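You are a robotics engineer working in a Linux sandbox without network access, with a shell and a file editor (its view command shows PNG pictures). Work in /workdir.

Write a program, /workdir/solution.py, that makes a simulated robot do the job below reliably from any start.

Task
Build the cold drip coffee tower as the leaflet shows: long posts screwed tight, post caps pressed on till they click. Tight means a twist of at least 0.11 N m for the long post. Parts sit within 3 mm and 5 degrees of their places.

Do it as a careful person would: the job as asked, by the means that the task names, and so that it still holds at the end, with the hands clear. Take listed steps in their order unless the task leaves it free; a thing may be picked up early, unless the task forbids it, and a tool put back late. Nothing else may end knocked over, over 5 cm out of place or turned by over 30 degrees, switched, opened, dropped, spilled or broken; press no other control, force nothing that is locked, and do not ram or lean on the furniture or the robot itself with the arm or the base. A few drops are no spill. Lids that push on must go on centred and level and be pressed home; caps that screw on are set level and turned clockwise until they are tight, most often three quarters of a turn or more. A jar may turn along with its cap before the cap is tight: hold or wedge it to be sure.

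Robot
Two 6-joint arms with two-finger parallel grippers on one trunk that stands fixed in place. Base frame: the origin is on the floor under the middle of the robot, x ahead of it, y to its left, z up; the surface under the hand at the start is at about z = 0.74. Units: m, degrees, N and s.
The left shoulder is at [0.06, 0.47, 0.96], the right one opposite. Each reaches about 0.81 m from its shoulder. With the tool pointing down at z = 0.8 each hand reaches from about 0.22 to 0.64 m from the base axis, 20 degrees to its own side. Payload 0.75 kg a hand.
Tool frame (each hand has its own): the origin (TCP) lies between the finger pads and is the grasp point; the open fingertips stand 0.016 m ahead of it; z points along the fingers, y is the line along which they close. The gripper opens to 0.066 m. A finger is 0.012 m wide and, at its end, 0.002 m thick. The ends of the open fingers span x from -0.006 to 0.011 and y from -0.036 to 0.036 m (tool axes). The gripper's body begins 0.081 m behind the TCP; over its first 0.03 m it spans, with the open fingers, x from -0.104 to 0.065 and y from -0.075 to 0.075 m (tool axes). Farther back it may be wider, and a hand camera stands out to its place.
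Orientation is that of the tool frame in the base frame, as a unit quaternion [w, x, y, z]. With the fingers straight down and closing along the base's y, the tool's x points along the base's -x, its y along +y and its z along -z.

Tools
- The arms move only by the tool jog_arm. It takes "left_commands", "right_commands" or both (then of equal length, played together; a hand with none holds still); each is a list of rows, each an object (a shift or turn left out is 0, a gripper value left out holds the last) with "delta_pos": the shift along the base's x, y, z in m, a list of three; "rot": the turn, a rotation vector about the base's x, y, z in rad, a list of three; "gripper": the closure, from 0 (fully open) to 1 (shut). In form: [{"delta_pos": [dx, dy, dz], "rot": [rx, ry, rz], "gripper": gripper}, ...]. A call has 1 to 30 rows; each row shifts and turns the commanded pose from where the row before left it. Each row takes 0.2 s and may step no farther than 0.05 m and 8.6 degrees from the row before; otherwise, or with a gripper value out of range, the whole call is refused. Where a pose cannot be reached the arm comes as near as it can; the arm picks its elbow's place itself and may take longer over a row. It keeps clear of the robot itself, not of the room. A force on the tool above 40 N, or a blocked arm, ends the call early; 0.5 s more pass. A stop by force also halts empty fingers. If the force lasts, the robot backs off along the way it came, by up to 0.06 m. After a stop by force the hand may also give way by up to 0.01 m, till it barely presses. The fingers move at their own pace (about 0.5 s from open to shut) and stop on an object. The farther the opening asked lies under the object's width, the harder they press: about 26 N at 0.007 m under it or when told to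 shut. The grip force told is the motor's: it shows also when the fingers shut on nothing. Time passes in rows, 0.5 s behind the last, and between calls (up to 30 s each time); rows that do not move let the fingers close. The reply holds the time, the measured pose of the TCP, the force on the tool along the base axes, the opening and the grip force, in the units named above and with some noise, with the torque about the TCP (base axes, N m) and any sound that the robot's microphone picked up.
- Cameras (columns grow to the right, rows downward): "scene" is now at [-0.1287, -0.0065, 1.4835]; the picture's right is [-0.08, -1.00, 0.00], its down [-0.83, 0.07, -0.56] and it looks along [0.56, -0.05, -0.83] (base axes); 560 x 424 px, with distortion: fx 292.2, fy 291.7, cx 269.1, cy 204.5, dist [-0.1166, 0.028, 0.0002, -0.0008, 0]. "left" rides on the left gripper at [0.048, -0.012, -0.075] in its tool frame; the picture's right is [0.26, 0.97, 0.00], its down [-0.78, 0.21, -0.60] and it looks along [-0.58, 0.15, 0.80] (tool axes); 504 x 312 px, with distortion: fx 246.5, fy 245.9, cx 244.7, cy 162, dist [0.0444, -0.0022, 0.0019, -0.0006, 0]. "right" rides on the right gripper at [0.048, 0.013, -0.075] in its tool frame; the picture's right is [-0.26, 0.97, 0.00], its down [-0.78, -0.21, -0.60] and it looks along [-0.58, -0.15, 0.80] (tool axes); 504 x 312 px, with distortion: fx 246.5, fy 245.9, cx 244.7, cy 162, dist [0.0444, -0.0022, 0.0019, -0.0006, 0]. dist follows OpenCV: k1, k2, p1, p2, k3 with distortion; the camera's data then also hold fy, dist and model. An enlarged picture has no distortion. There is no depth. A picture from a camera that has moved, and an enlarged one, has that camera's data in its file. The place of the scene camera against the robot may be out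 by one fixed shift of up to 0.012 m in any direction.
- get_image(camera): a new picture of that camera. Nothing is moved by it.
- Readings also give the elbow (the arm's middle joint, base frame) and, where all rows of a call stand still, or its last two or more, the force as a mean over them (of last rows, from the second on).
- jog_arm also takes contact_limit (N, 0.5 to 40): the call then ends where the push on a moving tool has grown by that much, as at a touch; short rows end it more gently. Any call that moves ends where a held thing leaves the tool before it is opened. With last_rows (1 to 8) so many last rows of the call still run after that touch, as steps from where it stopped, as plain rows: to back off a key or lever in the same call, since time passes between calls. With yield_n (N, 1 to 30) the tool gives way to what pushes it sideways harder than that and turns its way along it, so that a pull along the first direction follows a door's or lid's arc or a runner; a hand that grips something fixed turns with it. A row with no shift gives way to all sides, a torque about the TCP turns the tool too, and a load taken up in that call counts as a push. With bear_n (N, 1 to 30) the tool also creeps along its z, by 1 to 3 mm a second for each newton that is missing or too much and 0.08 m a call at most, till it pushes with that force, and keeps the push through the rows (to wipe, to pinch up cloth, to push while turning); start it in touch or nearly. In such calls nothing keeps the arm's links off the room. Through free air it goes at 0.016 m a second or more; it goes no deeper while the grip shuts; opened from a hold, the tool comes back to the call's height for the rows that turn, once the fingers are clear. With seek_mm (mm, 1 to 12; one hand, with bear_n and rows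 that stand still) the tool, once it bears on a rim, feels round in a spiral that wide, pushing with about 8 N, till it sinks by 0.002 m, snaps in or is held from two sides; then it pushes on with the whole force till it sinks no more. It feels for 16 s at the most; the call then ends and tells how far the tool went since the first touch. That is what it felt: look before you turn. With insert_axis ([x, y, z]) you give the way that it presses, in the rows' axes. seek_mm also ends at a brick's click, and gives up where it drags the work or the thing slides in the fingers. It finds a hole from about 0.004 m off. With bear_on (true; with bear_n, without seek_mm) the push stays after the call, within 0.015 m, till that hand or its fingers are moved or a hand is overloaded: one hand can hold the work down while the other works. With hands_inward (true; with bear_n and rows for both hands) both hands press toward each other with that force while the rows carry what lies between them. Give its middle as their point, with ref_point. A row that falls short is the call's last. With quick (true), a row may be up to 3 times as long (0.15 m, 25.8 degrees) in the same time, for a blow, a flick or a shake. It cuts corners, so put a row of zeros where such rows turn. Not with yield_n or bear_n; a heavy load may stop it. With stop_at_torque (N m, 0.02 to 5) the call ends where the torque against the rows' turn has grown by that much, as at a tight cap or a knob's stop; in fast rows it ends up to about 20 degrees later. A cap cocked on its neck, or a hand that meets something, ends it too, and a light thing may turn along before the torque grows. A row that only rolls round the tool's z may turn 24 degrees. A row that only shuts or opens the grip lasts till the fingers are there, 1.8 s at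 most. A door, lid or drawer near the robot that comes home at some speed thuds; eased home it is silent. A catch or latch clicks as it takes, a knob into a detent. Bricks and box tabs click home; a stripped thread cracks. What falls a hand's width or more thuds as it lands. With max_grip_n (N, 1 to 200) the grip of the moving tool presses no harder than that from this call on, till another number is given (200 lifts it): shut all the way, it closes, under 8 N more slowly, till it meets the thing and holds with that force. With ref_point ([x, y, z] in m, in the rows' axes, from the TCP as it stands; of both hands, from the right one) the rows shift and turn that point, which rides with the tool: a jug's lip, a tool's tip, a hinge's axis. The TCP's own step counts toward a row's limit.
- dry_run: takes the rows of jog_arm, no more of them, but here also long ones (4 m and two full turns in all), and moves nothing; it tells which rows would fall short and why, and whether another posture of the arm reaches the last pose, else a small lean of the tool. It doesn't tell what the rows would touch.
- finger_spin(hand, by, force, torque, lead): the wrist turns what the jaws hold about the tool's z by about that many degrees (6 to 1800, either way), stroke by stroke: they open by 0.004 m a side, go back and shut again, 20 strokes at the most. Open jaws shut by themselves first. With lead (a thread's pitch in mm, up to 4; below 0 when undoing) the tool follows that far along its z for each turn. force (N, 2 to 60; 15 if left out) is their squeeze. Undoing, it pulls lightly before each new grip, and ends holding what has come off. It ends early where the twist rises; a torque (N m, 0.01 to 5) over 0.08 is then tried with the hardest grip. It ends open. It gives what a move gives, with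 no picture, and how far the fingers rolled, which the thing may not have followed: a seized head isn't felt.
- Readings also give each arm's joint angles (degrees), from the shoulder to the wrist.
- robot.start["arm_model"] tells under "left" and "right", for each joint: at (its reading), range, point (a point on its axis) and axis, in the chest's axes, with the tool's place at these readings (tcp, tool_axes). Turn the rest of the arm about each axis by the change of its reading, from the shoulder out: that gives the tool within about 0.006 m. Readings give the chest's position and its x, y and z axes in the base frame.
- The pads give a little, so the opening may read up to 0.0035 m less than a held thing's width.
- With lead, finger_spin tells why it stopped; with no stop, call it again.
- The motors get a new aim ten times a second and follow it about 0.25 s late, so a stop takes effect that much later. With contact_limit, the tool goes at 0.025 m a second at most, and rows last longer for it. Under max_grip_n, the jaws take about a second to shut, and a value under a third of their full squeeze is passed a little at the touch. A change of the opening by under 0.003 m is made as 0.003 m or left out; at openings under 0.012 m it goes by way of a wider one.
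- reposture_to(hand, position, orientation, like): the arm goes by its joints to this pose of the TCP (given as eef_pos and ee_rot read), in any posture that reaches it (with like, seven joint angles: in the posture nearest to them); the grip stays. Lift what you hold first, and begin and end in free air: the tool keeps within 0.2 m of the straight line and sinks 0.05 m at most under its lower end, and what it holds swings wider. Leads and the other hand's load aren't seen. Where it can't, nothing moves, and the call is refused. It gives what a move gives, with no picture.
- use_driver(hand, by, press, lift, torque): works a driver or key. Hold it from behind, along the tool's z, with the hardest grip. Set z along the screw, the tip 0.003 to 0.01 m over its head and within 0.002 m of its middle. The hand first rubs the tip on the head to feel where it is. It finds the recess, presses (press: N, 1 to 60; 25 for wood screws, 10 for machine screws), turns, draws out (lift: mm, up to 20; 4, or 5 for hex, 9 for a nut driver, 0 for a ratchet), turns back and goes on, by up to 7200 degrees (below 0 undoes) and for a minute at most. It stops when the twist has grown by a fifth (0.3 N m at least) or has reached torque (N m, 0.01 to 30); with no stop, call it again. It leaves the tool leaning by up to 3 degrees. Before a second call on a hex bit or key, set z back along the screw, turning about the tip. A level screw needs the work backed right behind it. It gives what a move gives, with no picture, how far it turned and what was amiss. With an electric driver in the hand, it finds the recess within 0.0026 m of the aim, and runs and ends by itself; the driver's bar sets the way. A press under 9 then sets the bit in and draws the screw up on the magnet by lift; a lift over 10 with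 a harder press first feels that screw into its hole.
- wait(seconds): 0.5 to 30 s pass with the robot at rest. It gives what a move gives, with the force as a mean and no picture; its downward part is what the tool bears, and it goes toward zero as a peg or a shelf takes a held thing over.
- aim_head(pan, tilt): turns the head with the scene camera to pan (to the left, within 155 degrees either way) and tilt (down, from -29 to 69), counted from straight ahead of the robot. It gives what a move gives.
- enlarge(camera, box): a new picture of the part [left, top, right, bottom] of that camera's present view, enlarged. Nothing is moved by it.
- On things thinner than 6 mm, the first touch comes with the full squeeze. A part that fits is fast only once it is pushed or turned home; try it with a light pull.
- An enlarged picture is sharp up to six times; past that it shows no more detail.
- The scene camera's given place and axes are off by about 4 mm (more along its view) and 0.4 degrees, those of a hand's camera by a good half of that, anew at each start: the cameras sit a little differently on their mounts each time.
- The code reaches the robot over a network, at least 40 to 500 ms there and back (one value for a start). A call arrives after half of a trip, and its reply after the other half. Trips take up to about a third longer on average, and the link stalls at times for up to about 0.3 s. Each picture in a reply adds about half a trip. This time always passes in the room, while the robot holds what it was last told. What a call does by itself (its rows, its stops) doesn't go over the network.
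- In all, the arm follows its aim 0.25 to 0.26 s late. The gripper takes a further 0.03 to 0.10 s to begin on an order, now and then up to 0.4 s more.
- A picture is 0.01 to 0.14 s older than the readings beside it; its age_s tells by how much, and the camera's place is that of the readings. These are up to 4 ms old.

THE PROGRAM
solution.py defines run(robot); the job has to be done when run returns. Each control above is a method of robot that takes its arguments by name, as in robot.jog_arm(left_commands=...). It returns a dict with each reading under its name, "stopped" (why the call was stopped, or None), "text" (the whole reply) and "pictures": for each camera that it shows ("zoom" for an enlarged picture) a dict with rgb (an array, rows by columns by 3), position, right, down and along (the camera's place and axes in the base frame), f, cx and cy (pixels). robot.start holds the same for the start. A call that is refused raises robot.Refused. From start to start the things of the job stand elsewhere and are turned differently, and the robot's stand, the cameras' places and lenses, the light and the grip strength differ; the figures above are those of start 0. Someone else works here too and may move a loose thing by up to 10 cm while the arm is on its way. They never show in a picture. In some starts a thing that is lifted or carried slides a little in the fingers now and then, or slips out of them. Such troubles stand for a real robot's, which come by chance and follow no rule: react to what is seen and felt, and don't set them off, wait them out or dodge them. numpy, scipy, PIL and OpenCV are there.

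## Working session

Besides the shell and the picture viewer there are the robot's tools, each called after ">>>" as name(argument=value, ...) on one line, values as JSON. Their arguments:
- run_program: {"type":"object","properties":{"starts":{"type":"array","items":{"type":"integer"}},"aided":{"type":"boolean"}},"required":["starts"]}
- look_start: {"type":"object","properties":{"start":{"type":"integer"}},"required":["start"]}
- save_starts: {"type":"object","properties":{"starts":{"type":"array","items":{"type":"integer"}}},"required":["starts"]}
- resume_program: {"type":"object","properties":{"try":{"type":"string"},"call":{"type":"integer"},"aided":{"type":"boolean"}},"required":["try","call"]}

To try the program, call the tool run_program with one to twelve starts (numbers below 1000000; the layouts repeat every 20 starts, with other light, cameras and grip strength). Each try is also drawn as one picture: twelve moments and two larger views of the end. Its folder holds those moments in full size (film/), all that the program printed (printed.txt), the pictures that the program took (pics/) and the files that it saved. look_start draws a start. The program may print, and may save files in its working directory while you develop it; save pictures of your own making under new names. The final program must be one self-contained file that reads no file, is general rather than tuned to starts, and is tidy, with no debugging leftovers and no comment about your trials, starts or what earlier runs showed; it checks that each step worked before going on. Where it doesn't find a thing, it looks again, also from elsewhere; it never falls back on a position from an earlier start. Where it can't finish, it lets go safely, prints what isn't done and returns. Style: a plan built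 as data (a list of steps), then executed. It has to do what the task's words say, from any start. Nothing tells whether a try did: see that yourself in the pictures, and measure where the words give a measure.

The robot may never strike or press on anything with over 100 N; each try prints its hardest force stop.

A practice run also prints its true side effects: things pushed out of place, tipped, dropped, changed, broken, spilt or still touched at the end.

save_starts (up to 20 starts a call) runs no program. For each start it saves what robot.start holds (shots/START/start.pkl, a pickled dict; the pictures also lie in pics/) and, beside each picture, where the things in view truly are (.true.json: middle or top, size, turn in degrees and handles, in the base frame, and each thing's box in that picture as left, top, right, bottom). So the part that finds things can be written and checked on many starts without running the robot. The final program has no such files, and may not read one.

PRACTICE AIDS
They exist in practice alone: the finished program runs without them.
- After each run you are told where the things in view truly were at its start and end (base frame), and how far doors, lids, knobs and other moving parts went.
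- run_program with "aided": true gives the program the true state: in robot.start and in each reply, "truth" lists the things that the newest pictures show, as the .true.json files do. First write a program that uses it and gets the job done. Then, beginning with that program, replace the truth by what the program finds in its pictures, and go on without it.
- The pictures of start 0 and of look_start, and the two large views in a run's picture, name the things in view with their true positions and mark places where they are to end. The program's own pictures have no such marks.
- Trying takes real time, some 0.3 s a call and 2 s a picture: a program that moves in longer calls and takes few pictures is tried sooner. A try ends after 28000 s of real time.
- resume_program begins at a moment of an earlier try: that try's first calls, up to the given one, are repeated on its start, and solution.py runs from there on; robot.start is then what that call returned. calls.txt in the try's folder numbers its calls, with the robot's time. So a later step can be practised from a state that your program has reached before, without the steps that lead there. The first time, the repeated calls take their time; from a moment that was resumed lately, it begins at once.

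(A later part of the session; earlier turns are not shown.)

```bash
cd /workdir; cat src/e_search.py src/f_planning.py
```

```text
# ---------------------------------------------------------------- finding parts

MAT_AREA = np.array([[x, y, 0.008] for x in (-0.52, 0.52) for y in (-0.19, 0.29)])
LEAFLET_LEAN = 62.5 * DEG
TINT_TOLERANCE = np.array([0.55, 0.17, 0.3])


def floor_under(world, points, kinds=("mat",)):
    """The height of the table, or of the highest board of these kinds, under each point."""
    height = np.full(points.shape[:-1], TABLE_TOP + world.table.local[2, 3])
    for board in world.parts:
        if board.kind in kinds and board.carrier not in SIDES:
            where, (length, width, _, top) = world.where(board), np.array(board.shape.slab) * MM
            over = np.all(abs((points - where[:3, 3])[..., :2] @ where[:2, :2]) < [length, width], axis=-1)
            height[over] = np.maximum(height[over], where[2, 3] + top)
    return height


def fallen_poses(shape):
    """The ways other than upright in which a round part can lie, each with its middle over the origin."""
    profile = np.array([[sign * r, z] for _, _, r, *ends in shape.tubes for z in ends for sign in (1, -1)])
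    hull, poses = ConvexHull(profile), []
    for (a, b), (outward, upward, offset) in zip(profile[hull.simplices], hull.equations):
        share = ([0, 0.45 * shape.height] - a) @ (b - a) / ((b - a) @ (b - a))
        if outward > -1e-6 and upward > -0.999 and 0 < share < 1 and norm(b - a) >= 12:
            rest = pose(-UP * offset * MM) @ about(1, np.arctan2(outward, -upward))
            poses.append(shifted(rest, -apply(rest, shape.middle) * [1, 1, 0]))
    return poses


def resting_poses(shape, fallen, step):
    """The poses, over the origin, in which to look for a part."""
    turn = 1.4 * step / shape.size
    if shape.slab:
        return [] if fallen else [about(2, a) for a in np.arange(0, np.pi, turn)]
    return [about(2, a) @ rest for rest in (fallen_poses(shape) if fallen else [np.eye(4)])
            for a in (np.arange(0, 2 * np.pi, turn) if abs(rest[2, 2]) < 0.999 else [0])]


def unexplained_edges(world, picture, camera, shrink):
    """The picture's edge maps without the outlines of the known parts."""
    maps = picture.edge_map(shrink)
    explained = np.zeros(maps.shape[1:], np.uint8)
    for part in world.parts:
        outline = visible_outline(picture, part.shape, inverse(camera) @ world.where(part))
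        for x, y in (outline.pixels / shrink + 0.5).astype(int).tolist():
            cv2.circle(explained, (x, y), 2, 1, -1)
    return np.where(explained, np.minimum(maps, 0.02), maps)


def likely_poses(world, picture, shape, fallen, corners):
    """Tries the part's outline all over the area between the corners. Gives the best poses and the grid's step."""
    camera = world.camera(picture)[0]
    step = 2 * MM + 0.07 * np.sqrt(shape.radius * shape.size)
    low, high = corners.min(axis=0), corners.max(axis=0)
    places = np.stack(np.meshgrid(*[np.arange(low[k], high[k], step) for k in (0, 1)], [0.0]), -1).reshape(-1, 3)
    places[:, 2] = floor_under(world, places, ("mat",) if shape.slab else ("mat", "base", "shelf"))
    seen = apply(inverse(camera), places)
    shown = (seen[:, 2] > 0.05) & picture.shows(picture.pixels(seen))
    places, seen = places[shown], seen[shown]
    if not len(places):
        return [], step
    shrink = int(np.clip(0.6 * step * picture.focal / np.median(seen[:, 2]), 1, 12) + 0.5)
    maps = unexplained_edges(world, picture, camera, shrink)
    cells = np.unique(np.floor(seen[:, :2] / seen[:, 2:] / 0.22), axis=0, return_inverse=True)[1].ravel()
    trials = []
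    for rest in resting_poses(shape, fallen, step):
        for cell in range(cells.max() + 1):
            members = np.flatnonzero(cells == cell)
            where = inverse(camera) @ shifted(rest, places[members].mean(axis=0))
            outline = visible_outline(picture, shape, where)
            if len(outline.points) >= 14:
                few = slice(None, None, 1 + len(outline.points) // 70)
                points = seen[members, None] + apply(rest, outline.points[few]) @ camera[:3, :3]
                score = picture.match(picture.pixels(points), outline.normals[few], shrink, maps)
                trials += [(score[k], shifted(rest, places[members[k]])) for k in np.argsort(-score)[:12]]
    trials.sort(key=lambda trial: -trial[0])
    solids = [(part.shape, inverse(world.where(part))) for part in world.parts if part.kind not in ("mat", "peg")]
    best = []
    for _, where in trials[:600]:
        middle = apply(where, shape.middle[None])
        apart = all(norm(where[:2] - other[:2]) @ [1, 1] > 0.8 or norm((where - other)[:3, 3]) > 3 * step for other in best)
        if apart and all(solid.distance(apply(into, middle))[0] > 5 * MM for solid, into in solids):
            best.append(where)
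            if len(best) == 10:
                break
    return best, step


def tint_of(world, picture, shape, where):
    """The colour of a part at this pose in the camera's frame, against that of the mat."""
    mat, camera = world.of_kind("mat")[0], world.camera(picture)[0]
    spots = np.array([[x, y, 0.008] for x in np.linspace(-0.35, 0.35, 29) for y in np.linspace(-0.12, 0.12, 11)])
    colours = []
    for points in (apply(where, shape.middle + 0.6 * (shape.skin() - shape.middle)),
                   apply(inverse(camera) @ world.where(mat), spots)):
        pixels = picture.pixels(points)
        pixels = pixels[picture.shows(pixels) & (points[:, 2] > 0.02)]
        if len(pixels) < 12:
            return None
        colours.append(np.median(picture.sample(pixels[None])[0], axis=0) + 5)
    red, green, blue = np.log(colours[0] / colours[1])
    return np.array([(red + green + blue) / 3, red - green, blue - green])


def plausible(world, picture, part, fit, least_share):
    """Whether enough of the fitted part shows, and it has the right colour and stands clear of the known ones."""
    eye = inverse(fit.where)[:3, 3]
    whole = np.sum(~part.shape.hides(part.shape.outline(eye)[0], eye))
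    if fit.support < 0.72 or fit.count < max(24, least_share * whole):
        return False
    points = apply(world.camera(picture)[0] @ fit.where, part.shape.skin())
    clear = all(np.mean(other.shape.distance(apply(inverse(world.where(other)), points)) < -2.5 * MM) < 0.3
                for other in world.parts if other is not part and other.kind not in ("mat", "peg"))
    tint = tint_of(world, picture, part.shape, fit.where)
    trace("tint", part.kind, tint, clear, fit.support, fit.count)
    return clear and (tint is None or np.all(abs(tint - part.shape.tint) < TINT_TOLERANCE))


def settled(world, part, where, step):
    """A guess (pose, covariance) for a part that rests near this pose. Across the edge of the mat it may lean."""
    points, middle = apply(where, part.shape.skin()), apply(where, part.shape.middle)
    uneven = np.ptp(floor_under(world, middle + 1.2 * (points - middle))) > 2 * MM and part.kind != "base"
    if uneven:
        x, y, _ = (points - middle).T
        roll, pitch, rise = linprog([0, 0, 1], -np.c_[y, -x, np.ones(len(x))], points[:, 2] - floor_under(world, points),
                                    bounds=[(-0.25, 0.25), (-0.25, 0.25), (None, None)]).x
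        where = pose(middle + UP * rise, [roll, pitch, 0]) @ pose(-middle) @ where
    upright = tilt(where) < 0.3
    lean = 4 if uneven or not upright else 0.3
    turn = 0.1 if upright and not part.shape.slab else np.degrees(step / part.shape.size)
    return where, level_spread(part.shape, where, (lean, lean, turn), (step / MM, step / MM, 3 if uneven else 0.6))


def find(world, picture, part, corners, fallen=False, hints=()):
    """Looks for a part at the hinted poses and in the area between the corners, and learns its pose if it is there."""
    part.found, found = False, []
    poses, step = likely_poses(world, picture, part.shape, fallen, corners)
    guesses = [(settled(world, part, where, step), 0.5) for where in poses]
    guesses += [((where, level_spread(part.shape, where, 2, (1.5, 1.5, 4))), 0.2) for where in hints]
    before = part.local, part.carrier, world.cov.copy()
    for guess, least_share in guesses:
        world.restart(part, *guess)
        fit = fit_part(world, picture, part)
        if fit and fit.good and plausible(world, picture, part, fit, least_share):
            found.append(((fit.support - 0.5) * fit.count ** 0.5, guess))
    part.local, part.carrier, world.cov = before
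    part.found = False
    if found:
        world.restart(part, *max(found, key=lambda option: option[0])[1])
        observe(world, picture, [part])
    return part.found


def find_board(world, picture, part):
    """Finds the mat as a grey field, or the leaflet as a white one, that does not go on beyond its rim."""
    red, green, blue = np.moveaxis(picture.smooth + 5, -1, 0)
    warmth = np.log(red / blue)
    half = np.array([*part.shape.slab[:2], np.inf]) * MM
    if part.kind == "mat":
        shade = green / np.median(green[warmth > np.percentile(warmth, 85)])
        field = np.clip(2 - warmth / 0.14, 0, 1) * np.clip(shade / 0.12 - 3.3, 0, 1) * (shade < 1.3)
        rest, distances = np.eye(4), np.arange(0.28, 0.6, 0.008)
    else:
        field = np.clip(blue / np.percentile(blue, 98) / 0.2 - 3.3, 0, 1)
        rest, distances = about(0, LEAFLET_LEAN) @ pose([0, half[1], 0]), np.arange(0.45, 0.85, 0.008)
    rim = part.shape.edge_points[:len(part.shape.edge_points) // 2:2]
    bands = np.vstack([rim * (1 + offset * MM / half) for offset in (-30, -8, 8, 20)])
    into_camera = inverse(world.camera(picture)[0])
    places = np.array([[x, y, TABLE_TOP] for x in distances for y in np.arange(-0.4, 0.4, 0.008)])
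    best = -np.inf, None
    for turn in np.arange(-116, -63, 2) * DEG:
        pixels = picture.pixels(apply(into_camera, places[:, None] + apply(about(2, turn) @ rest, bands)))
        values = cv2.remap(field.astype(np.float32), pixels.astype(np.float32), None, cv2.INTER_LINEAR)
        inner, outer = values.reshape(len(places), 2, -1).mean(axis=2).T
        contrast = np.where(inner > 0.4, inner - 3 * outer, -np.inf)
        if contrast.max() > best[0]:
            best = contrast.max(), pose(places[contrast.argmax()], UP * turn) @ rest
    trace("board", part.kind, best[0], field)
    if best[1] is not None:
        lean = 0.1 if part.kind == "mat" else 1
        world.restart(part, best[1], level_spread(part.shape, best[1], (lean, lean, 1.5), (6, 6, 0.3)))
        observe(world, picture, [part])


# ---------------------------------------------------------------- grasps and paths

LEAST_ROOM = 3 * MM
HEADINGS = np.arange(24) * 15 * DEG
LEANS = np.array([0, 10, 20, 30, 40, 50, 60, 75, 90, 110, 130]) * DEG
LIFT = 0.035
RELAY_COST = 5.0


class Obstacles:
    """The things that stand in the room now, apart from the ignored ones, and further (shape, pose) pairs."""

    def __init__(self, world, ignored=(), further=()):
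        self.world = world
        self.things = [(part.shape, world.where(part)) for part in world.parts
                       if part.kind != "mat" and part.carrier not in SIDES and part not in ignored] + list(further)

    def room(self, points, far=0.04):
        """The distance of each point from the nearest thing, at most far."""
        flat = points.reshape(-1, 3)
        room = np.full(len(flat), far)
        low, high = flat.min(axis=0), flat.max(axis=0)
        for shape, where in self.things:
            middle = apply(where, shape.middle)
            if norm(middle - np.clip(middle, low, high)) < shape.size + far:
                near = np.flatnonzero(np.einsum("ij,ij->i", flat - middle, flat - middle) < (shape.size + far) ** 2)
                room[near] = np.minimum(room[near], shape.distance(apply(inverse(where), flat[near])))
        return room.reshape(points.shape[:-1])

    def room_for(self, tools, points, grazing=False):
        """For each tool pose, the least room around these points of the tool frame.

        With grazing, the fingertips may come close to the floor."""
        placed = points @ tools[:, :3, :3].transpose(0, 2, 1) + tools[:, None, :3, 3]
        floor = (placed[..., 2] - floor_under(self.world, placed)) * np.where(grazing & (points[:, 2] > -0.01), 8, 1)
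        return np.minimum(self.room(placed), floor).min(axis=1)


def above_floor(world, part):
    """The part's pose, raised where the estimate has it sunk into the floor."""
    where = world.where(part)
    skin = apply(where, part.shape.skin())
    return shifted(where, UP * max((floor_under(world, skin) - skin[:, 2]).max(), 0))


def opening_for(shape):
    return min(FULL_OPENING, (shape.grip[1] + np.clip(0.8 * shape.grip[1], 12, 18)) * MM)


def grasp_pose(shape, lean):
    """The tool's pose in the frame of a part that it holds with this lean. Thin parts are held across by the tips."""
    height, ahead = shape.grip[0] + abs(np.sin(2 * lean)), PAD_AHEAD
    if abs(lean) > 45 * DEG and shape.waist:
        height, ahead = shape.waist, 12 * MM if shape.grip[1] < 30 else PAD_AHEAD
    return pose(UP * height * MM) @ about(1, np.pi - lean) @ pose(-UP * ahead)


def grips_for(shape):
    """The ways to hold a part: (side, grasp)."""
    leans = [lean for lean in np.r_[LEANS, -LEANS[1:]] if shape.waist or abs(lean) < 55 * DEG]
    grasps = [grasp_pose(shape, lean) for lean in leans]
    points = hand_points(opening_for(shape))
    return [(side, grasp) for grasp in grasps if shape.distance(apply(grasp, points)).min() > MM for side in SIDES]


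def stand_off(shape):
    """How far the tool goes back along its z to be clear of the part."""
    return max(shape.height - shape.grip[0] + 30, 50) * MM


def turns_of(shape):
    """The turns about its own z that leave a part looking the same."""
    return np.array([about(2, a) for a in (HEADINGS[::12] if shape.slab else HEADINGS)])


def strain(side, tools):
    """What it costs the arm to hold these tool poses; infinite where it cannot."""
    q = joints_for(side, tools)
    degrees = q / DEG
    cost = ((np.maximum(55 - degrees[..., 2], 0) / 18) ** 2 + (np.maximum(35 - degrees[..., 4], 0) / 12) ** 2
            + (degrees[..., 3] / 70) ** 2 + (degrees[..., 5] / 130) ** 4)
    return np.where(within_limits(q), cost, np.inf)


def holding_cost(side, shape, tools):
    """The arm's strain, and a price for leaning the tool."""
    lean = np.arccos(np.clip(-tools[..., 2, 2], -1, 1))
    return np.where(lean < 80 * DEG, strain(side, tools) + (lean / ((40 if shape.slab else 55) * DEG)) ** 2, np.inf)


def best_stance(obstacles, side, shape, where, grasp, rise):
    """The cheapest tool pose for holding a part at this place with this grasp: (cost, pose).

    The hand must be able to come in along its z, and to carry the part straight up by rise."""
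    tools = where @ turns_of(shape) @ grasp
    backed = [tools @ pose(-UP * stand_off(shape) * share) for share in (0.4, 1)]
    lifted = shifted(tools, UP * rise)
    cost = ((holding_cost(side, shape, tools) + holding_cost(side, shape, lifted)) / 2
            + np.where(strain(side, backed[1]) < np.inf, 0, np.inf))
    points = hand_points(opening_for(shape))
    best = np.inf, None
    for k in np.argsort(cost):
        if cost[k] >= best[0]:
            break
        room = obstacles.room_for(np.array([tools[k], backed[0][k], backed[1][k], lifted[k]]), points, True).min()
        total = cost[k] + (max(16 * MM - room, 0) / (6 * MM)) ** 2
        if room > LEAST_ROOM and total < best[0]:
            best = total, tools[k]
    return best


def within_reach(side, tool):
    """Joint angles for the tool pose, drawn in towards the shoulder where the arm's reach asks for that."""
    wrist = tool[:3, 3] - tool[:3, 2] * HAND - SHOULDER[side]
    reach = np.sqrt(max(0.59 ** 2 - wrist[2] ** 2, 0.01))
    drawn_in = shifted(tool, -wrist * [1, 1, 0] * max(1 - reach / norm(wrist[:2]), 0))
    return np.clip(joints_for(side, drawn_in), JOINT_LOW, JOINT_HIGH)


def interpolate(side, corners, step, turn):
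    """Joint angles along straight lines through the corners, at most a step and a turn of the tool apart."""
    path = [corners[0]]
    for a, b in zip(corners, corners[1:]):
        tools = [forward(side, a + (b - a) * share)[0] for share in np.linspace(0, 1, 7)]
        size = max(max(norm(m[:3, 3] - n[:3, 3]) / step, norm(rotation_vector(m[:3, :3] @ n[:3, :3].T)) / turn)
                   for m, n in zip(tools, tools[1:]))
        count = max(int(np.ceil(6 * size)), 1)
        path += [a + (b - a) * (k + 1) / count for k in range(count)]
    return path


def plan_path(world, side, goal):
    """Joint angles, one a row, of a clear way from where the arm is to the goal angles; slow where it is narrow."""
    obstacles, start = Obstacles(world), world.joints[side]
    points, held = hand_points(world.gap[side]), world.held_by(side)
    if held:
        points = np.vstack([points, apply(held.local, held.shape.skin())])

    def room_along(path):
        tools = np.array([world.correction(side, q)[0] @ forward(side, q)[0] for q in path])
        forearms = np.array([np.linspace(*links(side, q)[1:], 8) for q in path])
        return np.minimum(obstacles.room_for(tools, points), obstacles.room(forearms, far=0.08).min(axis=1) - 0.038)

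    def corners(vias):
        return [start, *[within_reach(side, via) for via in vias], goal]

    def rated(vias):
        room = room_along(interpolate(side, corners(vias), 15 * MM, 6 * DEG))
        lacking = max(min(LEAST_ROOM, room[0] - MM, room[-1] - MM) - room.min(), 0)
        return lacking, len(room) + ((np.maximum(30 * MM - room, 0) / (5 * MM)) ** 2).sum(), room.min(), vias

    def price(way):
        return way[1] + (2000 + 300 * way[0] / MM) * (way[0] > 0)

    ends = [forward(side, q)[0] for q in (start, goal)]
    ways = [rated([])]
    for extra in (0.01, 0.04, 0.09, 0.15, 0.22, 0.3):
        if ways[-1][2] < 30 * MM:
            top = max(end[2, 3] for end in ends) + extra
            ways.append(rated([shifted(end, UP * (top - end[2, 3])) for end in ends]))
    best, chance = min(ways, key=price), np.random.default_rng(0)
    fair = min(*room_along([start, goal]), 15 * MM) - MM
    for trial in range(200):
        if best[2] >= fair or (trial >= 50 and best[0] == 0):
            break
        vias = list(best[3] or ends)
        vias[trial % 2] = shifted(vias[trial % 2], chance.normal(0, 0.02 + 0.02 * (trial % 3), 3))
        best = min(best, rated(vias), key=price)
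    if best[0] > 0:
        raise Setback(f"no clear way for the {side} arm")
    path = interpolate(side, corners(best[3]), 10 * MM, 1.85 * DEG)
    room, rows, k = room_along(path), [start], 0
    while k < len(path) - 1:
        k = min(k + int(np.clip(room[k:k + 5].min() / (7 * MM), 1, 4)), len(path) - 1)
        rows.append(path[k])
    return rows


@dataclass
class Leg:
    """One carry: the hand, its pose in the part's frame as it takes it, and the part's pose as it is put down."""
    cost: float
    part: Part
    side: str
    grasp: np.ndarray
    end: np.ndarray
    relay: bool


def relay_spots(obstacles, shape, rests, groups):
    """A few clear spots on the mat, with a price for crowding, that suit some grip from each of the groups."""
    world = obstacles.world
    mat, half = world.where(world.of_kind("mat")[0]), np.array(SHAPES["mat"].slab[:2]) * MM - 12 * MM
    step = 0.02 if len(rests) < 7 else 0.04
    places = apply(mat, np.array([[x, y, 0] for x in np.arange(-half[0], half[0], step)
                                  for y in np.arange(-half[1], half[1], step)]))
    places[:, 2] = floor_under(world, places)
    spots = np.array([shifted(rest, place) for place in places for rest in rests])
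    points = shape.skin() @ spots[:, :3, :3].transpose(0, 2, 1) + spots[:, None, :3, 3]
    room = obstacles.room(points).min(axis=1)
    usable = np.all(abs(apply(inverse(mat), points)[..., :2]) < half, axis=(1, 2)) & (room > 12 * MM)
    spots, crowding = spots[usable], (np.maximum(35 * MM - room[usable], 0) / (14 * MM)) ** 2
    turned = spots[:, None] @ turns_of(shape)[::1 if shape.slab else 2]
    guess = crowding + sum(np.min([holding_cost(side, shape, turned @ grasp).min(axis=1, initial=np.inf)
                                   for side, grasp in group], axis=0) for group in groups)
    chosen = []
    for k in np.argsort(guess):
        if guess[k] < np.inf and len(chosen) < 12 and all(norm(spots[k] - other).sum() > 0.035 for other, _ in chosen):
            chosen.append((spots[k], crowding[k]))
    return chosen


def plan_leg(world, part, goal, rise, shunned, later=None):
    """The first carry of the cheapest way to bring a part to its goal, maybe by way of spots on the mat.

    shunned are earlier legs that went wrong. With later, a list of (shape, pose) that will stand in the room
    by the time the part is needed, the part is only put aside."""
    shape, start = part.shape, above_floor(world, part)
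    now, then = Obstacles(world, [part]), Obstacles(world, [part], later or ())
    grips = grips_for(shape)
    dislike = np.array([1.0 * (grasp[2, 2] > -0.7) + sum(
        2.0 for leg in shunned if leg.part is part and leg.side == side and norm(leg.grasp[2] - grasp[2]) < 0.25)
        for side, grasp in grips])

    def stances(obstacles, where, height):
        return [best_stance(obstacles, side, shape, where, grasp, height) for side, grasp in grips]

    def as_held(side, grasp):
        tools = start @ turns_of(shape) @ grasp
        misfit = norm((tools - world.where(side))[:, :3, :3].reshape(-1, 9))
        return (0.0 if side == part.carrier and misfit.min() < 0.33 else np.inf), tools[misfit.argmin()]

    takes = [as_held(*grip) for grip in grips] if part.carrier in SIDES else stances(now, start, LIFT)
    places, tolls = [takes, stances(then, goal, rise)], [np.inf, 0.0]
    groups = [[grip for grip, (cost, _) in zip(grips, place) if cost < np.inf] for place in places]
    groups[1] = groups[1] or (grips if later is not None else [])
    upright = [about(2, a) for a in (HEADINGS[:12:2] if shape.slab else [0])]
    lying = [about(2, a) @ rest for rest in ([] if shape.slab else fallen_poses(shape))
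             if abs(rest[2, 2]) < 0.3 for a in HEADINGS[::2]]
    across = [(side, grasp) for side, grasp in grips if 0.2 < -grasp[2, 2] < 0.6]
    searches = [([], RELAY_COST + 3), ([(upright, groups)], 25)]
    if lying and across and tilt(start) > 0.5:
        searches.append(([(lying, [groups[0], across]), (upright, [across, groups[1]])], 0))
    if not all(groups):
        return None
    for relays, enough in searches:
        for rests, suited in relays:
            for spot, crowding in relay_spots(then, shape, rests, suited):
                places.append(stances(then, spot, LIFT))
                tolls.append(RELAY_COST + crowding)
        holds = np.array([[cost for cost, _ in place] for place in places]) + dislike
        carries = (holds[:, None] + holds).min(axis=2) + tolls
        onward = np.r_[np.inf, 0, np.full(len(places) - 2, np.inf if later is None else 60)]
        for _ in range(2):
            onward[2:] = np.minimum(onward, (carries + onward).min(axis=1))[2:]
        total = carries[0] + onward
        total[1] = total[1] if later is None else np.inf
        if total.min() < enough:
            break
    if total.min() == np.inf:
        return None
    there = total.argmin()
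    grip = (holds[0] + holds[there]).argmin()
    grasp = inverse(start) @ takes[grip][1]
    return Leg(total.min(), part, grips[grip][0], grasp, places[there][grip][1] @ inverse(grasp), there != 1)
```

```bash
cd /workdir; cat src/g_motion.py src/h_skills.py
```

```text
# ---------------------------------------------------------------- driving the robot

STIFFNESS = np.array([130.0, 190.0, 190.0, 45.0, 90.0, 40.0])
STIR = 0.06 * DEG


def joint_lead(side, q, ways):
    """How far the joints' commands must lead them when they last moved these ways (-1 to 1)."""
    reach = norm((links(side, q)[2] - SHOULDER[side])[:2])
    friction = np.array([0.07, 1.4 * reach, 0.38, 0.16, 0.2, 0.04])
    return (ways * friction + [0, -1.2 * reach, 0.3, 0, -0.8, 0]) * DEG


def read_pose(reply, side):
    w, *axis = reply[side + "_ee_rot"]
    angle = 2 * np.arctan2(norm(axis), w)
    return pose(reply[side + "_eef_pos"], np.array(axis) / norm(axis) * angle)


def read_joints(reply, side):
    angles = np.array(reply[side + "_joint angles"])[[0, 1, 3, 4, 5, 6]] * DEG
    return angles * ([-1, 1, 1, -1, 1, -1] if side == "left" else 1)


class Rig:
    """The robot and what it knows. aim is each arm's commanded pose, ways how each joint last moved."""

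    def __init__(self, robot):
        self.robot, self.world = robot, World()
        self.lenses, self.clicks = robot.start["pictures"], 0
        self.note(robot.start)
        self.mount = {side: inverse(self.world.reading[side]) @ camera_pose(self.lenses[side]) for side in SIDES}
        self.ways = {side: np.zeros(6) for side in SIDES}
        self.aim = {}
        for side in SIDES:
            self.rest_aim(side)
        robot.aim_head(pan=0, tilt=54)
        self.scene_pose = self.take("scene").given

    def note(self, reply):
        for side in SIDES:
            self.world.note_arm(side, read_pose(reply, side), read_joints(reply, side), reply[side + "_finger_gap"])
        self.reply = reply
        self.clicks += any(sound in str(reply.get("heard")) for sound in ("snap", "click"))
        return reply

    def send(self, side, aims, closure=None, **options):
        """Plays commanded poses, one a row. Gives why the robot stopped early, or None."""
        rows = []
        for aim in aims:
            last = self.aim[side]
            shift, turn = aim[:3, 3] - last[:3, 3], rotation_vector(aim[:3, :3] @ last[:3, :3].T)
            count = int(max(norm(shift) / 0.049, norm(turn) / (8.5 * DEG))) + 1
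            rows += [{"delta_pos": (shift / count).tolist(), "rot": (turn / count).tolist()} for _ in range(count)]
            self.aim[side] = aim
        if closure is not None:
            rows[0]["gripper"] = closure
        return self.jog(side, rows, **options)

    def jog(self, side, rows, **options):
        for first in range(0, len(rows), 30):
            reply = self.note(self.robot.jog_arm(**{side + "_commands": rows[first:first + 30]}, **options))
            if reply["stopped"]:
                self.rest_aim(side)
                return reply["stopped"]
        return None

    def rest_aim(self, side):
        """Takes the arm to be at rest and free, so that its command is its reading plus the friction lag."""
        self.aim[side] = self.command(side, joints_for(side, self.world.reading[side]))

    def command(self, side, q):
        return forward(side, q + joint_lead(side, q, self.ways[side]))[0]

    def follow(self, side, path, free=True):
        """Moves through joint angles, leading each joint by its friction so that it ends where it should."""
        at = joints_for(side, self.world.reading[side])
        aims = []
        for q in path:
            moves = abs(q - at) > STIR
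            self.ways[side] = np.where(moves, np.sign(q - at), self.ways[side])
            at = np.where(moves, q, at)
            aims.append(self.command(side, q))
        stopped = self.send(side, aims + aims[-1:])
        trace("follow", self, side, path)
        if free:
            self.rest_aim(side)
        if stopped:
            raise Setback(f"the {side} arm was stopped: {stopped}")

    def angles(self, side, tool):
        """The joint readings at which the tool truly has this pose."""
        q = joints_for(side, self.world.reading_for(side, tool))
        if q[2] < ELBOW_OFFSET + 3 * DEG or abs(q[5]) > 174.5 * DEG:
            raise Setback(f"a pose is out of reach of the {side} arm")
        return q

    def travel(self, side, tool):
        """Goes to a tool pose by a way that is clear of all known things."""
        *path, goal = plan_path(self.world, side, self.angles(side, tool))
        self.follow(side, path[1:] + [path[-1] + (goal - path[-1]) * share for share in (0.55, 0.85, 1)])

    def slide(self, side, tool, step=10 * MM, free=True):
        """Goes to a tool pose along a straight line."""
        start = self.world.where(side)
        away = to_twist(inverse(start) @ tool)
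        count = int(max(norm(away[3:]) / step, norm(away[:3]) / (4 * DEG))) + 1
        self.follow(side, [self.angles(side, between(start, tool, (k + 1) / count)) for k in range(count)], free)

    def home_in(self, side, tool, point=np.zeros(3), sideways=0.5 * MM, upright=1.5 * MM, tries=4):
        """Corrects the tool's pose until a point of the tool frame is this near to where it should be."""
        for _ in range(tries):
            off = apply(self.world.where(side), point) - apply(tool, point)
            if norm(off[:2]) < sideways and abs(off[2]) < upright:
                return
            self.slide(side, tool)

    def push(self, side, force, point=np.zeros(3), rows=2):
        """Makes a point of the tool frame, which touches something, push on it with this force."""
        q = joints_for(side, self.world.reading[side])
        tool, twists = forward(side, q)
        bend = (twists[3:].T + np.cross(twists[:3].T, apply(tool, point))) @ force / STIFFNESS
        self.ways[side] = np.where(abs(bend) > STIR / 2, np.sign(bend), 0)
        last, aim = self.aim[side], self.command(side, q + bend)
        return self.send(side, [between(last, aim, (k + 1) / rows) for k in range(rows)])

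    def roll(self, side, angle, step, **options):
        """Turns the last joint alone, to this angle."""
        start = self.aim[side]
        turn = angle - joints_for(side, start)[5]
        count = int(abs(turn) / step) + 1
        row = {"rot": (start[:3, 2] * turn / count).tolist()}
        self.aim[side] = start @ about(2, turn)
        return self.jog(side, [row] * count, **options)

    def twist_felt(self, side):
        """The torque that opposes the roll of the tool, with the joint's friction in it."""
        return -self.world.reading[side][:3, 2] @ self.reply[side + "_torque"]

    def set_fingers(self, side, gap):
        if abs(self.world.gap[side] - gap) > 2.5 * MM:
            self.send(side, [self.aim[side]] * 2, closure=float(1 - gap / FULL_OPENING))
        return self.world.gap[side]

    def park(self, side):
        tool = tool_at(SHOULDER[side] + [0.25, 0, 0.15])
        if norm(self.world.where(side)[:3, 3] - tool[:3, 3]) > 0.04:
            self.travel(side, tool)

    def camera_now(self, camera):
        if camera == "scene":
            return self.scene_pose @ from_twist(self.world.state[self.world.camera_error[camera]])
        return self.world.where(camera) @ self.mount[camera]

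    def take(self, camera, middle=0, zoom=1):
        """An enlarged picture around a pixel of the camera's plain view."""
        size = np.array(PICTURE_SIZE[camera])
        corner = np.clip(middle - size / zoom / 2, 0, size - size / zoom)
        box = [int(round(v)) for v in np.r_[corner, corner + size / zoom]]
        data = self.robot.enlarge(camera=camera, box=box)["pictures"]["zoom"]
        self.world.renew(self.world.shake, spread(0.04, 0.1))
        return Picture(camera, data["rgb"], camera_pose(data), data["f"], (data["cx"], data["cy"]))

    def plain_pixels(self, camera, points):
        lens = self.lenses[camera]
        seen = apply(inverse(self.camera_now(camera)), points)
        rays = np.clip(seen[:, :2] / np.maximum(seen[:, 2:], 0.01), -1.2, 1.2)
        square = (rays ** 2).sum(axis=1, keepdims=True)
        k1, k2 = lens.get("dist", (0, 0))[:2]
        return lens["f"] * rays * (1 + k1 * square + k2 * square ** 2) + [lens["cx"], lens["cy"]]

    def overview(self, corners):
        """One sharp picture of the area between these corners, put together from enlarged pictures."""
        focal, tile = 1400.0, np.array([520, 380])
        seen = apply(inverse(self.scene_pose), corners)
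        rays = seen[:, :2] / seen[:, 2:]
        counts = np.round(np.ptp(rays, axis=0) * focal / tile + 0.2).astype(int)
        centre = counts * tile / 2 - focal * (rays.min(axis=0) + rays.max(axis=0)) / 2
        size = tuple((counts * tile).tolist())
        rgb, painted = np.zeros((*size[::-1], 3), np.float32), np.zeros(size[::-1], bool)
        for middle in tile * (np.array(list(np.ndindex(*counts))) + 0.5):
            point = apply(self.camera_now("scene"), np.r_[(middle - centre) / focal, 1])
            piece = self.take("scene", self.plain_pixels("scene", point[None])[0], focal / self.lenses["scene"]["f"])
            scale = focal / piece.focal
            onto = np.c_[np.eye(2) * scale, centre - scale * piece.centre]
            layer = cv2.warpAffine(piece.rgb + np.float32(1), onto, size, flags=cv2.INTER_CUBIC,
                                   borderMode=cv2.BORDER_REPLICATE).clip(1)
            inside = cv2.warpAffine(np.ones(piece.rgb.shape[:2], np.float32), onto, size) > 0.999
            if (inside & painted).any():
                layer *= np.median(rgb[inside & painted] / layer[inside & painted], axis=0)
            rgb[~painted] = layer[~painted]
            painted |= inside
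        return Picture("scene", rgb, self.scene_pose, focal, centre)

    def look(self, camera, subjects, border=20):
        """Takes a picture framed on these parts and learns from it. Gives {part: fit} for those that should show."""
        world = self.world
        size = np.array(PICTURE_SIZE[camera])
        points = np.vstack([apply(world.where(part), part.shape.skin()) for part in subjects])
        pixels = np.clip(self.plain_pixels(camera, points), 0, size)
        low, high = pixels.min(axis=0), pixels.max(axis=0)
        zoom = np.clip((size / (high - low + 2 * border)).min(), *((4.5, 6) if camera == "scene" else (1, 2.5)))
        picture = self.take(camera, (low + high) / 2, zoom)
        fits = observe(world, picture, subjects if camera == "scene" else [part for part in world.parts if part.shape.tint])
        trace("look", self, picture, subjects)
        return fits

    def sees(self, side, part, others=(), both=False):
        """Looks at a part with the hand's camera, and also from the head if that does not settle it.

        True if it is where it should be, False if it is not, None if too little of it shows to tell."""
        fits = []
        for camera in (side, "scene"):
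            if both or not any(fit.good for fit in fits):
                fits += filter(None, [self.look(camera, [part, *others], 20 if both else 40).get(part)])
        return True if any(fit.good for fit in fits) else False if any(fit.bad for fit in fits) else None


# ---------------------------------------------------------------- skills

TIGHT = 0.125


def nearest_arm(point):
    return min(SIDES, key=lambda side: norm(point - SHOULDER[side]))


def aim_camera(rig, side, point, lean, roll):
    """Brings the hand to where its camera sees the point above the fingertips. False if there is no room."""
    heading = np.arctan2(*(point - SHOULDER[side])[1::-1])
    tool = tool_at(np.zeros(3), heading, lean * DEG) @ about(2, roll * DEG)
    tool = shifted(tool, point - apply(tool @ rig.mount[side], np.array([0, -0.1, 0.24])))
    if strain(side, tool) > 6 or Obstacles(rig.world).room_for(tool[None], hand_points(FULL_OPENING))[0] < 0.025:
        return False
    rig.park(OTHER[side])
    rig.travel(side, tool)
    return True


def calibrate(rig, side, base):
    """Looks at the parts from several sides, which shows the errors of the arm and of its camera."""
    world = rig.world
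    large = [part for part in world.parts if part.shape.tint and part.shape.size > 0.035]
    large.sort(key=lambda part: norm(world.where(part)[:3, 3] - world.where(base)[:3, 3]))
    for lean, roll in ((10, 0), (30, 0), (15, 70), (30, 160), (15, -70), (-10, 0)):
        for part in large:
            if aim_camera(rig, side, apply(world.where(part), part.shape.middle), lean, roll):
                rig.look(side, [part], border=45)
                break


def sweep(rig, lost, hints):
    """Looks for lost parts with the hands' cameras, all over the mat and around it."""
    world = rig.world
    mat = world.where(world.of_kind("mat")[0])
    for point in apply(mat, np.array([[x, y, 0.008] for x in (0, 0.2, -0.2, 0.42, -0.42) for y in (0.12, -0.07)])):
        side = nearest_arm(point)
        for views in (((30, 160), (30, -160), (40, 90), (40, -90)), ((20, 80), (20, -80), (10, 0))):
            if all(part.found for part in lost):
                return
            if any(aim_camera(rig, side, point, *view) for view in views):
                picture = rig.take(side, rig.plain_pixels(side, point[None])[0], 1.45)
                observe(world, picture, [part for part in world.parts if part.shape.tint])
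                for fallen in (False, True):
                    for part in lost:
                        if not part.found:
                            find(world, picture, part, apply(mat, MAT_AREA), fallen, hints(part))
                trace("look", rig, picture, lost)
                break


def holds(rig, side, part):
    return -5 < rig.world.gap[side] / MM - part.shape.grip[1] < 2.5


def close_on(rig, side, part):
    rig.set_fingers(side, 0)
    if not holds(rig, side, part):
        raise Setback(f"the fingers did not close on the {part.kind}")


def reach_for(rig, side, part, grasp):
    """Brings the open fingers round the part, checking on the way that it is still there."""
    world = rig.world
    planned, back = world.where(part), stand_off(part.shape)

    def tool(distance):
        return world.where(part) @ grasp @ pose(-UP * distance)

    def check(seen):
        if not seen or norm((world.where(part) - planned)[:3, 3]) > 0.018:
            raise Setback(f"the {part.kind} is not where it was")

    rig.park(OTHER[side])
    rig.travel(side, tool(back))
    rig.set_fingers(side, opening_for(part.shape))
    check(rig.sees(side, part))
    rig.slide(side, tool(back - 10 * MM))
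    rig.slide(side, tool(7 * MM))
    check(rig.sees(side, part) is not False)
    rig.slide(side, tool(0), step=2 * MM)


def pick_up(rig, side, part, grasp):
    world = rig.world
    reach_for(rig, side, part, grasp)
    rig.home_in(side, world.where(part) @ grasp, sideways=0.8 * MM, upright=1.2 * MM, tries=2)
    close_on(rig, side, part)
    world.hand_over(part, side)
    world.loosen(part, grip_spread(part, (0.7, 0.3, 1), (0.3, 1, 0.3)))
    rig.look(side, [part], 40)
    hand = world.where(side)
    rig.slide(side, shifted(hand, UP * 14 * MM), step=3 * MM)
    rig.slide(side, shifted(hand, UP * LIFT))
    check_hold(rig, side, part)


def check_hold(rig, side, part, others=()):
    """Makes sure that the part is still in the hand, and finds how it sits there."""
    if not holds(rig, side, part):
        raise Setback(f"the {part.kind} has slipped out")
    if not rig.sees(side, part, others, both=True):
        rig.world.loosen(part, grip_spread(part, (1, 12, 1), (5, 0.3, 8)))
        if not rig.sees(side, part, others, both=True):
            raise Setback(f"the {part.kind} does not show in the hand")


def wiggle(rig, side, tool, radius):
    """Feels around a tool pose in a spiral, with the waist and the wrist alone."""
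    q = rig.angles(side, tool)
    here, twists = forward(side, q)
    point = apply(here, rig.world.held_by(side).local[:3, 3])
    moves = (twists[3:] + np.cross(twists[:3].T, point).T)[:2, [0, 4]]
    path = []
    for k in range(1, 25):
        offset = radius * min(0.25 + k / 20, 1) * np.array([np.cos(k * np.pi / 4), np.sin(k * np.pi / 4)])
        path.append(q.copy())
        path[-1][[0, 4]] += np.linalg.lstsq(moves, offset, rcond=0.2)[0]
    rig.follow(side, path + [q], free=False)


def lower_into(rig, side, part, seat, depth, around):
    """Lowers the held part into its seat. seat() is its pose there, depth how far it goes in."""
    world = rig.world

    def tool(height):
        return shifted(seat(), UP * height) @ inverse(part.local)

    def height():
        return (world.where(part) - seat())[2, 3]

    rig.travel(side, tool(depth + 20 * MM))
    check_hold(rig, side, part, around)
    rig.slide(side, tool(depth + 9 * MM), step=4 * MM)
    for _ in range(3):
        check_hold(rig, side, part, around)
        for above in (6, 3):
            rig.slide(side, tool(depth + above * MM), step=2 * MM)
        rig.home_in(side, tool(depth + 2.5 * MM), part.local[:3, 3], upright=2.5 * MM, tries=3)
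        trace("aligned", to_twist(inverse(seat()) @ world.where(part)) / U)
        for stage in [depth - sunk for sunk in (8 * MM, 20 * MM, 40 * MM) if sunk < depth] + [-5 * MM]:
            rig.slide(side, tool(stage), step=2 * MM, free=False)
            trace("stage", round(stage / MM), to_twist(inverse(seat()) @ world.where(part)) / U)
            if height() > (min(stage + 8 * MM, depth - 3 * MM) if stage > 0 else 1.8 * MM):
                wiggle(rig, side, tool(stage), 2.5 * MM)
                trace("wiggled", to_twist(inverse(seat()) @ world.where(part)) / U)
            if height() > (depth - 3 * MM if stage > 0 else 2.5 * MM):
                break
        else:
            return
        rig.slide(side, tool(depth + 9 * MM), step=3 * MM)
    raise Setback(f"the {part.kind} does not go into its place")


def set_down(rig, side, part, where):
    """Puts the held part on the mat and takes the hand away."""
    world = rig.world

    def tool(height):
        return shifted(where, UP * height) @ inverse(part.local)

    rig.travel(side, tool(LIFT))
    rig.sees(side, part, both=True)
    rig.slide(side, tool(8 * MM), step=5 * MM)
    rig.slide(side, tool(-3 * MM), step=2 * MM, free=False)
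    let_go(rig, side, part, world.table)
    world.tie(part, None, where, level_spread(part.shape, where, (0.5, 0.5, 90), (90, 90, 0.7)))
    rig.look(side, [part], 40)


def relax(rig, side):
    """Takes the push off the arm, so that it stays where it is when the fingers open."""
    rig.ways[side][:] = 0
    rig.send(side, [rig.command(side, joints_for(side, rig.world.reading[side]))])


def release(rig, side, part):
    relax(rig, side)
    rig.set_fingers(side, opening_for(part.shape))
    rig.rest_aim(side)


def back_off(rig, side, distance):
    rig.slide(side, rig.world.where(side) @ pose(-UP * distance))


def let_go(rig, side, part, carrier):
    """Leaves the held part on its new carrier and draws the hand back."""
    relax(rig, side)
    rig.world.hand_over(part, carrier)
    rig.world.loosen(part, level_spread(part.shape, rig.world.where(part), 1.5, (1.2, 1.2, 2.2)))
    release(rig, side, part)
    back_off(rig, side, stand_off(part.shape))


def grasp_among(world, side, part, shape, where, leans):
    """The best grasp, in the part's frame, on a piece of it that has this shape and pose."""
    obstacles = Obstacles(world, [part])
    cost, tool = min((best_stance(obstacles, side, shape, where, grasp_pose(shape, lean), 0) for lean in leans),
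                     key=lambda stance: stance[0])
    if cost == np.inf:
        raise Setback(f"the {part.kind} cannot be reached")
    return inverse(world.where(part)) @ tool


def drag(rig, side, base, handle, grasp, shift):
    """Draws the base along the mat by a stud or a post."""
    world = rig.world
    reach_for(rig, side, handle, grasp)
    rig.home_in(side, world.where(handle) @ grasp, sideways=0.8 * MM, upright=1.2 * MM, tries=2)
    close_on(rig, side, handle)
    start, way, moved = world.where(side), shift / norm(shift), np.zeros(3)
    world.loosen(base, level_spread(base.shape, base.local, (0, 0, 6), (10, 10, 0)))
    for ahead in np.arange(8 * MM, norm(shift) + 35 * MM, 8 * MM):
        if moved @ way > norm(shift) - 3 * MM or ahead - moved @ way > 35 * MM:
            break
        rig.slide(side, shifted(start, way * ahead), step=2 * MM, free=False)
        base.local = shifted(base.local, -moved)
        moved = (world.where(side) - start)[:3, 3] * [1, 1, 0]
        base.local = shifted(base.local, moved)
        trace("drag", ahead / MM, moved / MM, rig.reply[side + "_wrist_force"], world.gap[side])
    release(rig, side, handle)
    back_off(rig, side, stand_off(handle.shape))


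def screw_in(rig, post, base):
    """Turns the post with the wrist, stroke by stroke, until its thread holds more than the torque asked for."""
    world = rig.world
    side = nearest_arm(world.where(post)[:3, 3])
    grasp = grasp_among(world, side, post, post.shape, world.where(post), LEANS[:4])
    reach_for(rig, side, post, grasp)

    def upright():
        on_axis = pose(apply(world.where(post), UP * 0.062)) @ about(1, np.pi)
        return on_axis @ about(2, rotation_vector(inverse(on_axis) @ world.where(side))[2])

    def mean_twist(step):
        felt = []
        for _ in range(5):
            rig.roll(side, joints_for(side, rig.aim[side])[5] + step, 8 * DEG)
            felt.append(rig.twist_felt(side))
        trace("felt", np.round(felt, 2))
        return np.mean(felt[1:])

    rig.slide(side, upright())
    first_roll, friction, tight = world.joints[side][5], None, False
    for _ in range(8):
        rig.roll(side, -166 * DEG, 23 * DEG)
        friction = mean_twist(1.2 * DEG) if friction is None else friction
        if not rig.sees(side, post, [base]):
            raise Setback("the post is out of sight")
        trace("stroke", to_twist(inverse(upright()) @ world.where(side)) / U, to_twist(post.local)[3:] / MM, norm((world.where(post)[:3, 3] - SHOULDER[side])[:2]))
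        rig.home_in(side, upright(), sideways=0.6 * MM, upright=3 * MM, tries=3)
        close_on(rig, side, post)
        rig.push(side, -UP * 3)
        if rig.roll(side, 135 * DEG, 11 * DEG, stop_at_torque=0.1):
            rig.push(side, -UP * 3)
            tight = mean_twist(6 * DEG) - friction > TIGHT
        release(rig, side, post)
        world.loosen(post, spread((0.3, 0.3, 0), (0.2, 0.2, 1)))
        rig.look("scene", [post, base])
        if tight:
            break
    rig.roll(side, first_roll, 23 * DEG)
    rig.slide(side, world.where(post) @ grasp)
    back_off(rig, side, stand_off(post.shape))
    if not tight:
        raise Setback("the post does not get tight")


def press_on(rig, part, forces):
    """Presses on the top of a part with shut fingers, harder and harder, and stops at a click."""
    world = rig.world
    obstacles, points = Obstacles(world, [part]), hand_points(0)

    def tip(lean):
        return np.array([6 * MM * np.sign(lean), 0, 16 * MM])

    def tool(heading, lean, height):
        return tool_at(apply(world.where(part), UP * (part.shape.height * MM + height)), heading, lean) @ pose(-tip(lean))

    options = []
    for side, heading, lean in product(SIDES, HEADINGS, LEANS[:6]):
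        tools = np.array([tool(heading, lean, height) for height in (0, 0.03)])
        cost = strain(side, tools).mean() + (lean / (30 * DEG)) ** 2
        if cost < np.inf and obstacles.room_for(tools, points).min() > 8 * MM:
            options.append((cost, side, heading, lean))
    if not options:
        raise Setback(f"the {part.kind} cannot be reached for pressing")
    _, side, heading, lean = min(options)
    rig.park(OTHER[side])
    rig.travel(side, tool(heading, lean, 0.03))
    rig.sees(side, part, both=True)
    rig.set_fingers(side, 0)
    for height in (0.012, 0.005):
        rig.slide(side, tool(heading, lean, height), step=3 * MM)
    rig.home_in(side, tool(heading, lean, 0.003), tip(lean), sideways=0.8 * MM, upright=2.5 * MM, tries=3)
    clicks = rig.clicks
    rig.slide(side, tool(heading, lean, -0.002), step=2 * MM, free=False)
    off = np.zeros(3)
    for force in forces:
        stopped = rig.push(side, -UP * force - off * [1, 1, 0] / MM, tip(lean), rows=3)
        off = apply(world.where(side), tip(lean)) - apply(tool(heading, lean, 0), tip(lean))
        trace("press", force, round(lean / DEG), (apply(world.where(side), tip(lean)) - apply(world.where(part), UP * part.shape.height * MM)) / MM, rig.reply[side + "_wrist_force"], truth_of(rig, part))
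        if stopped or rig.clicks > clicks or norm(off[:2]) > 3.5 * MM:
            break
    rig.push(side, np.zeros(3), tip(lean), rows=4)
    rig.slide(side, shifted(world.where(side), UP * 0.03), step=5 * MM)
    rig.set_fingers(side, opening_for(part.shape))
    world.loosen(part, spread(1, (0.5, 0.5, 3)))
    return side
```

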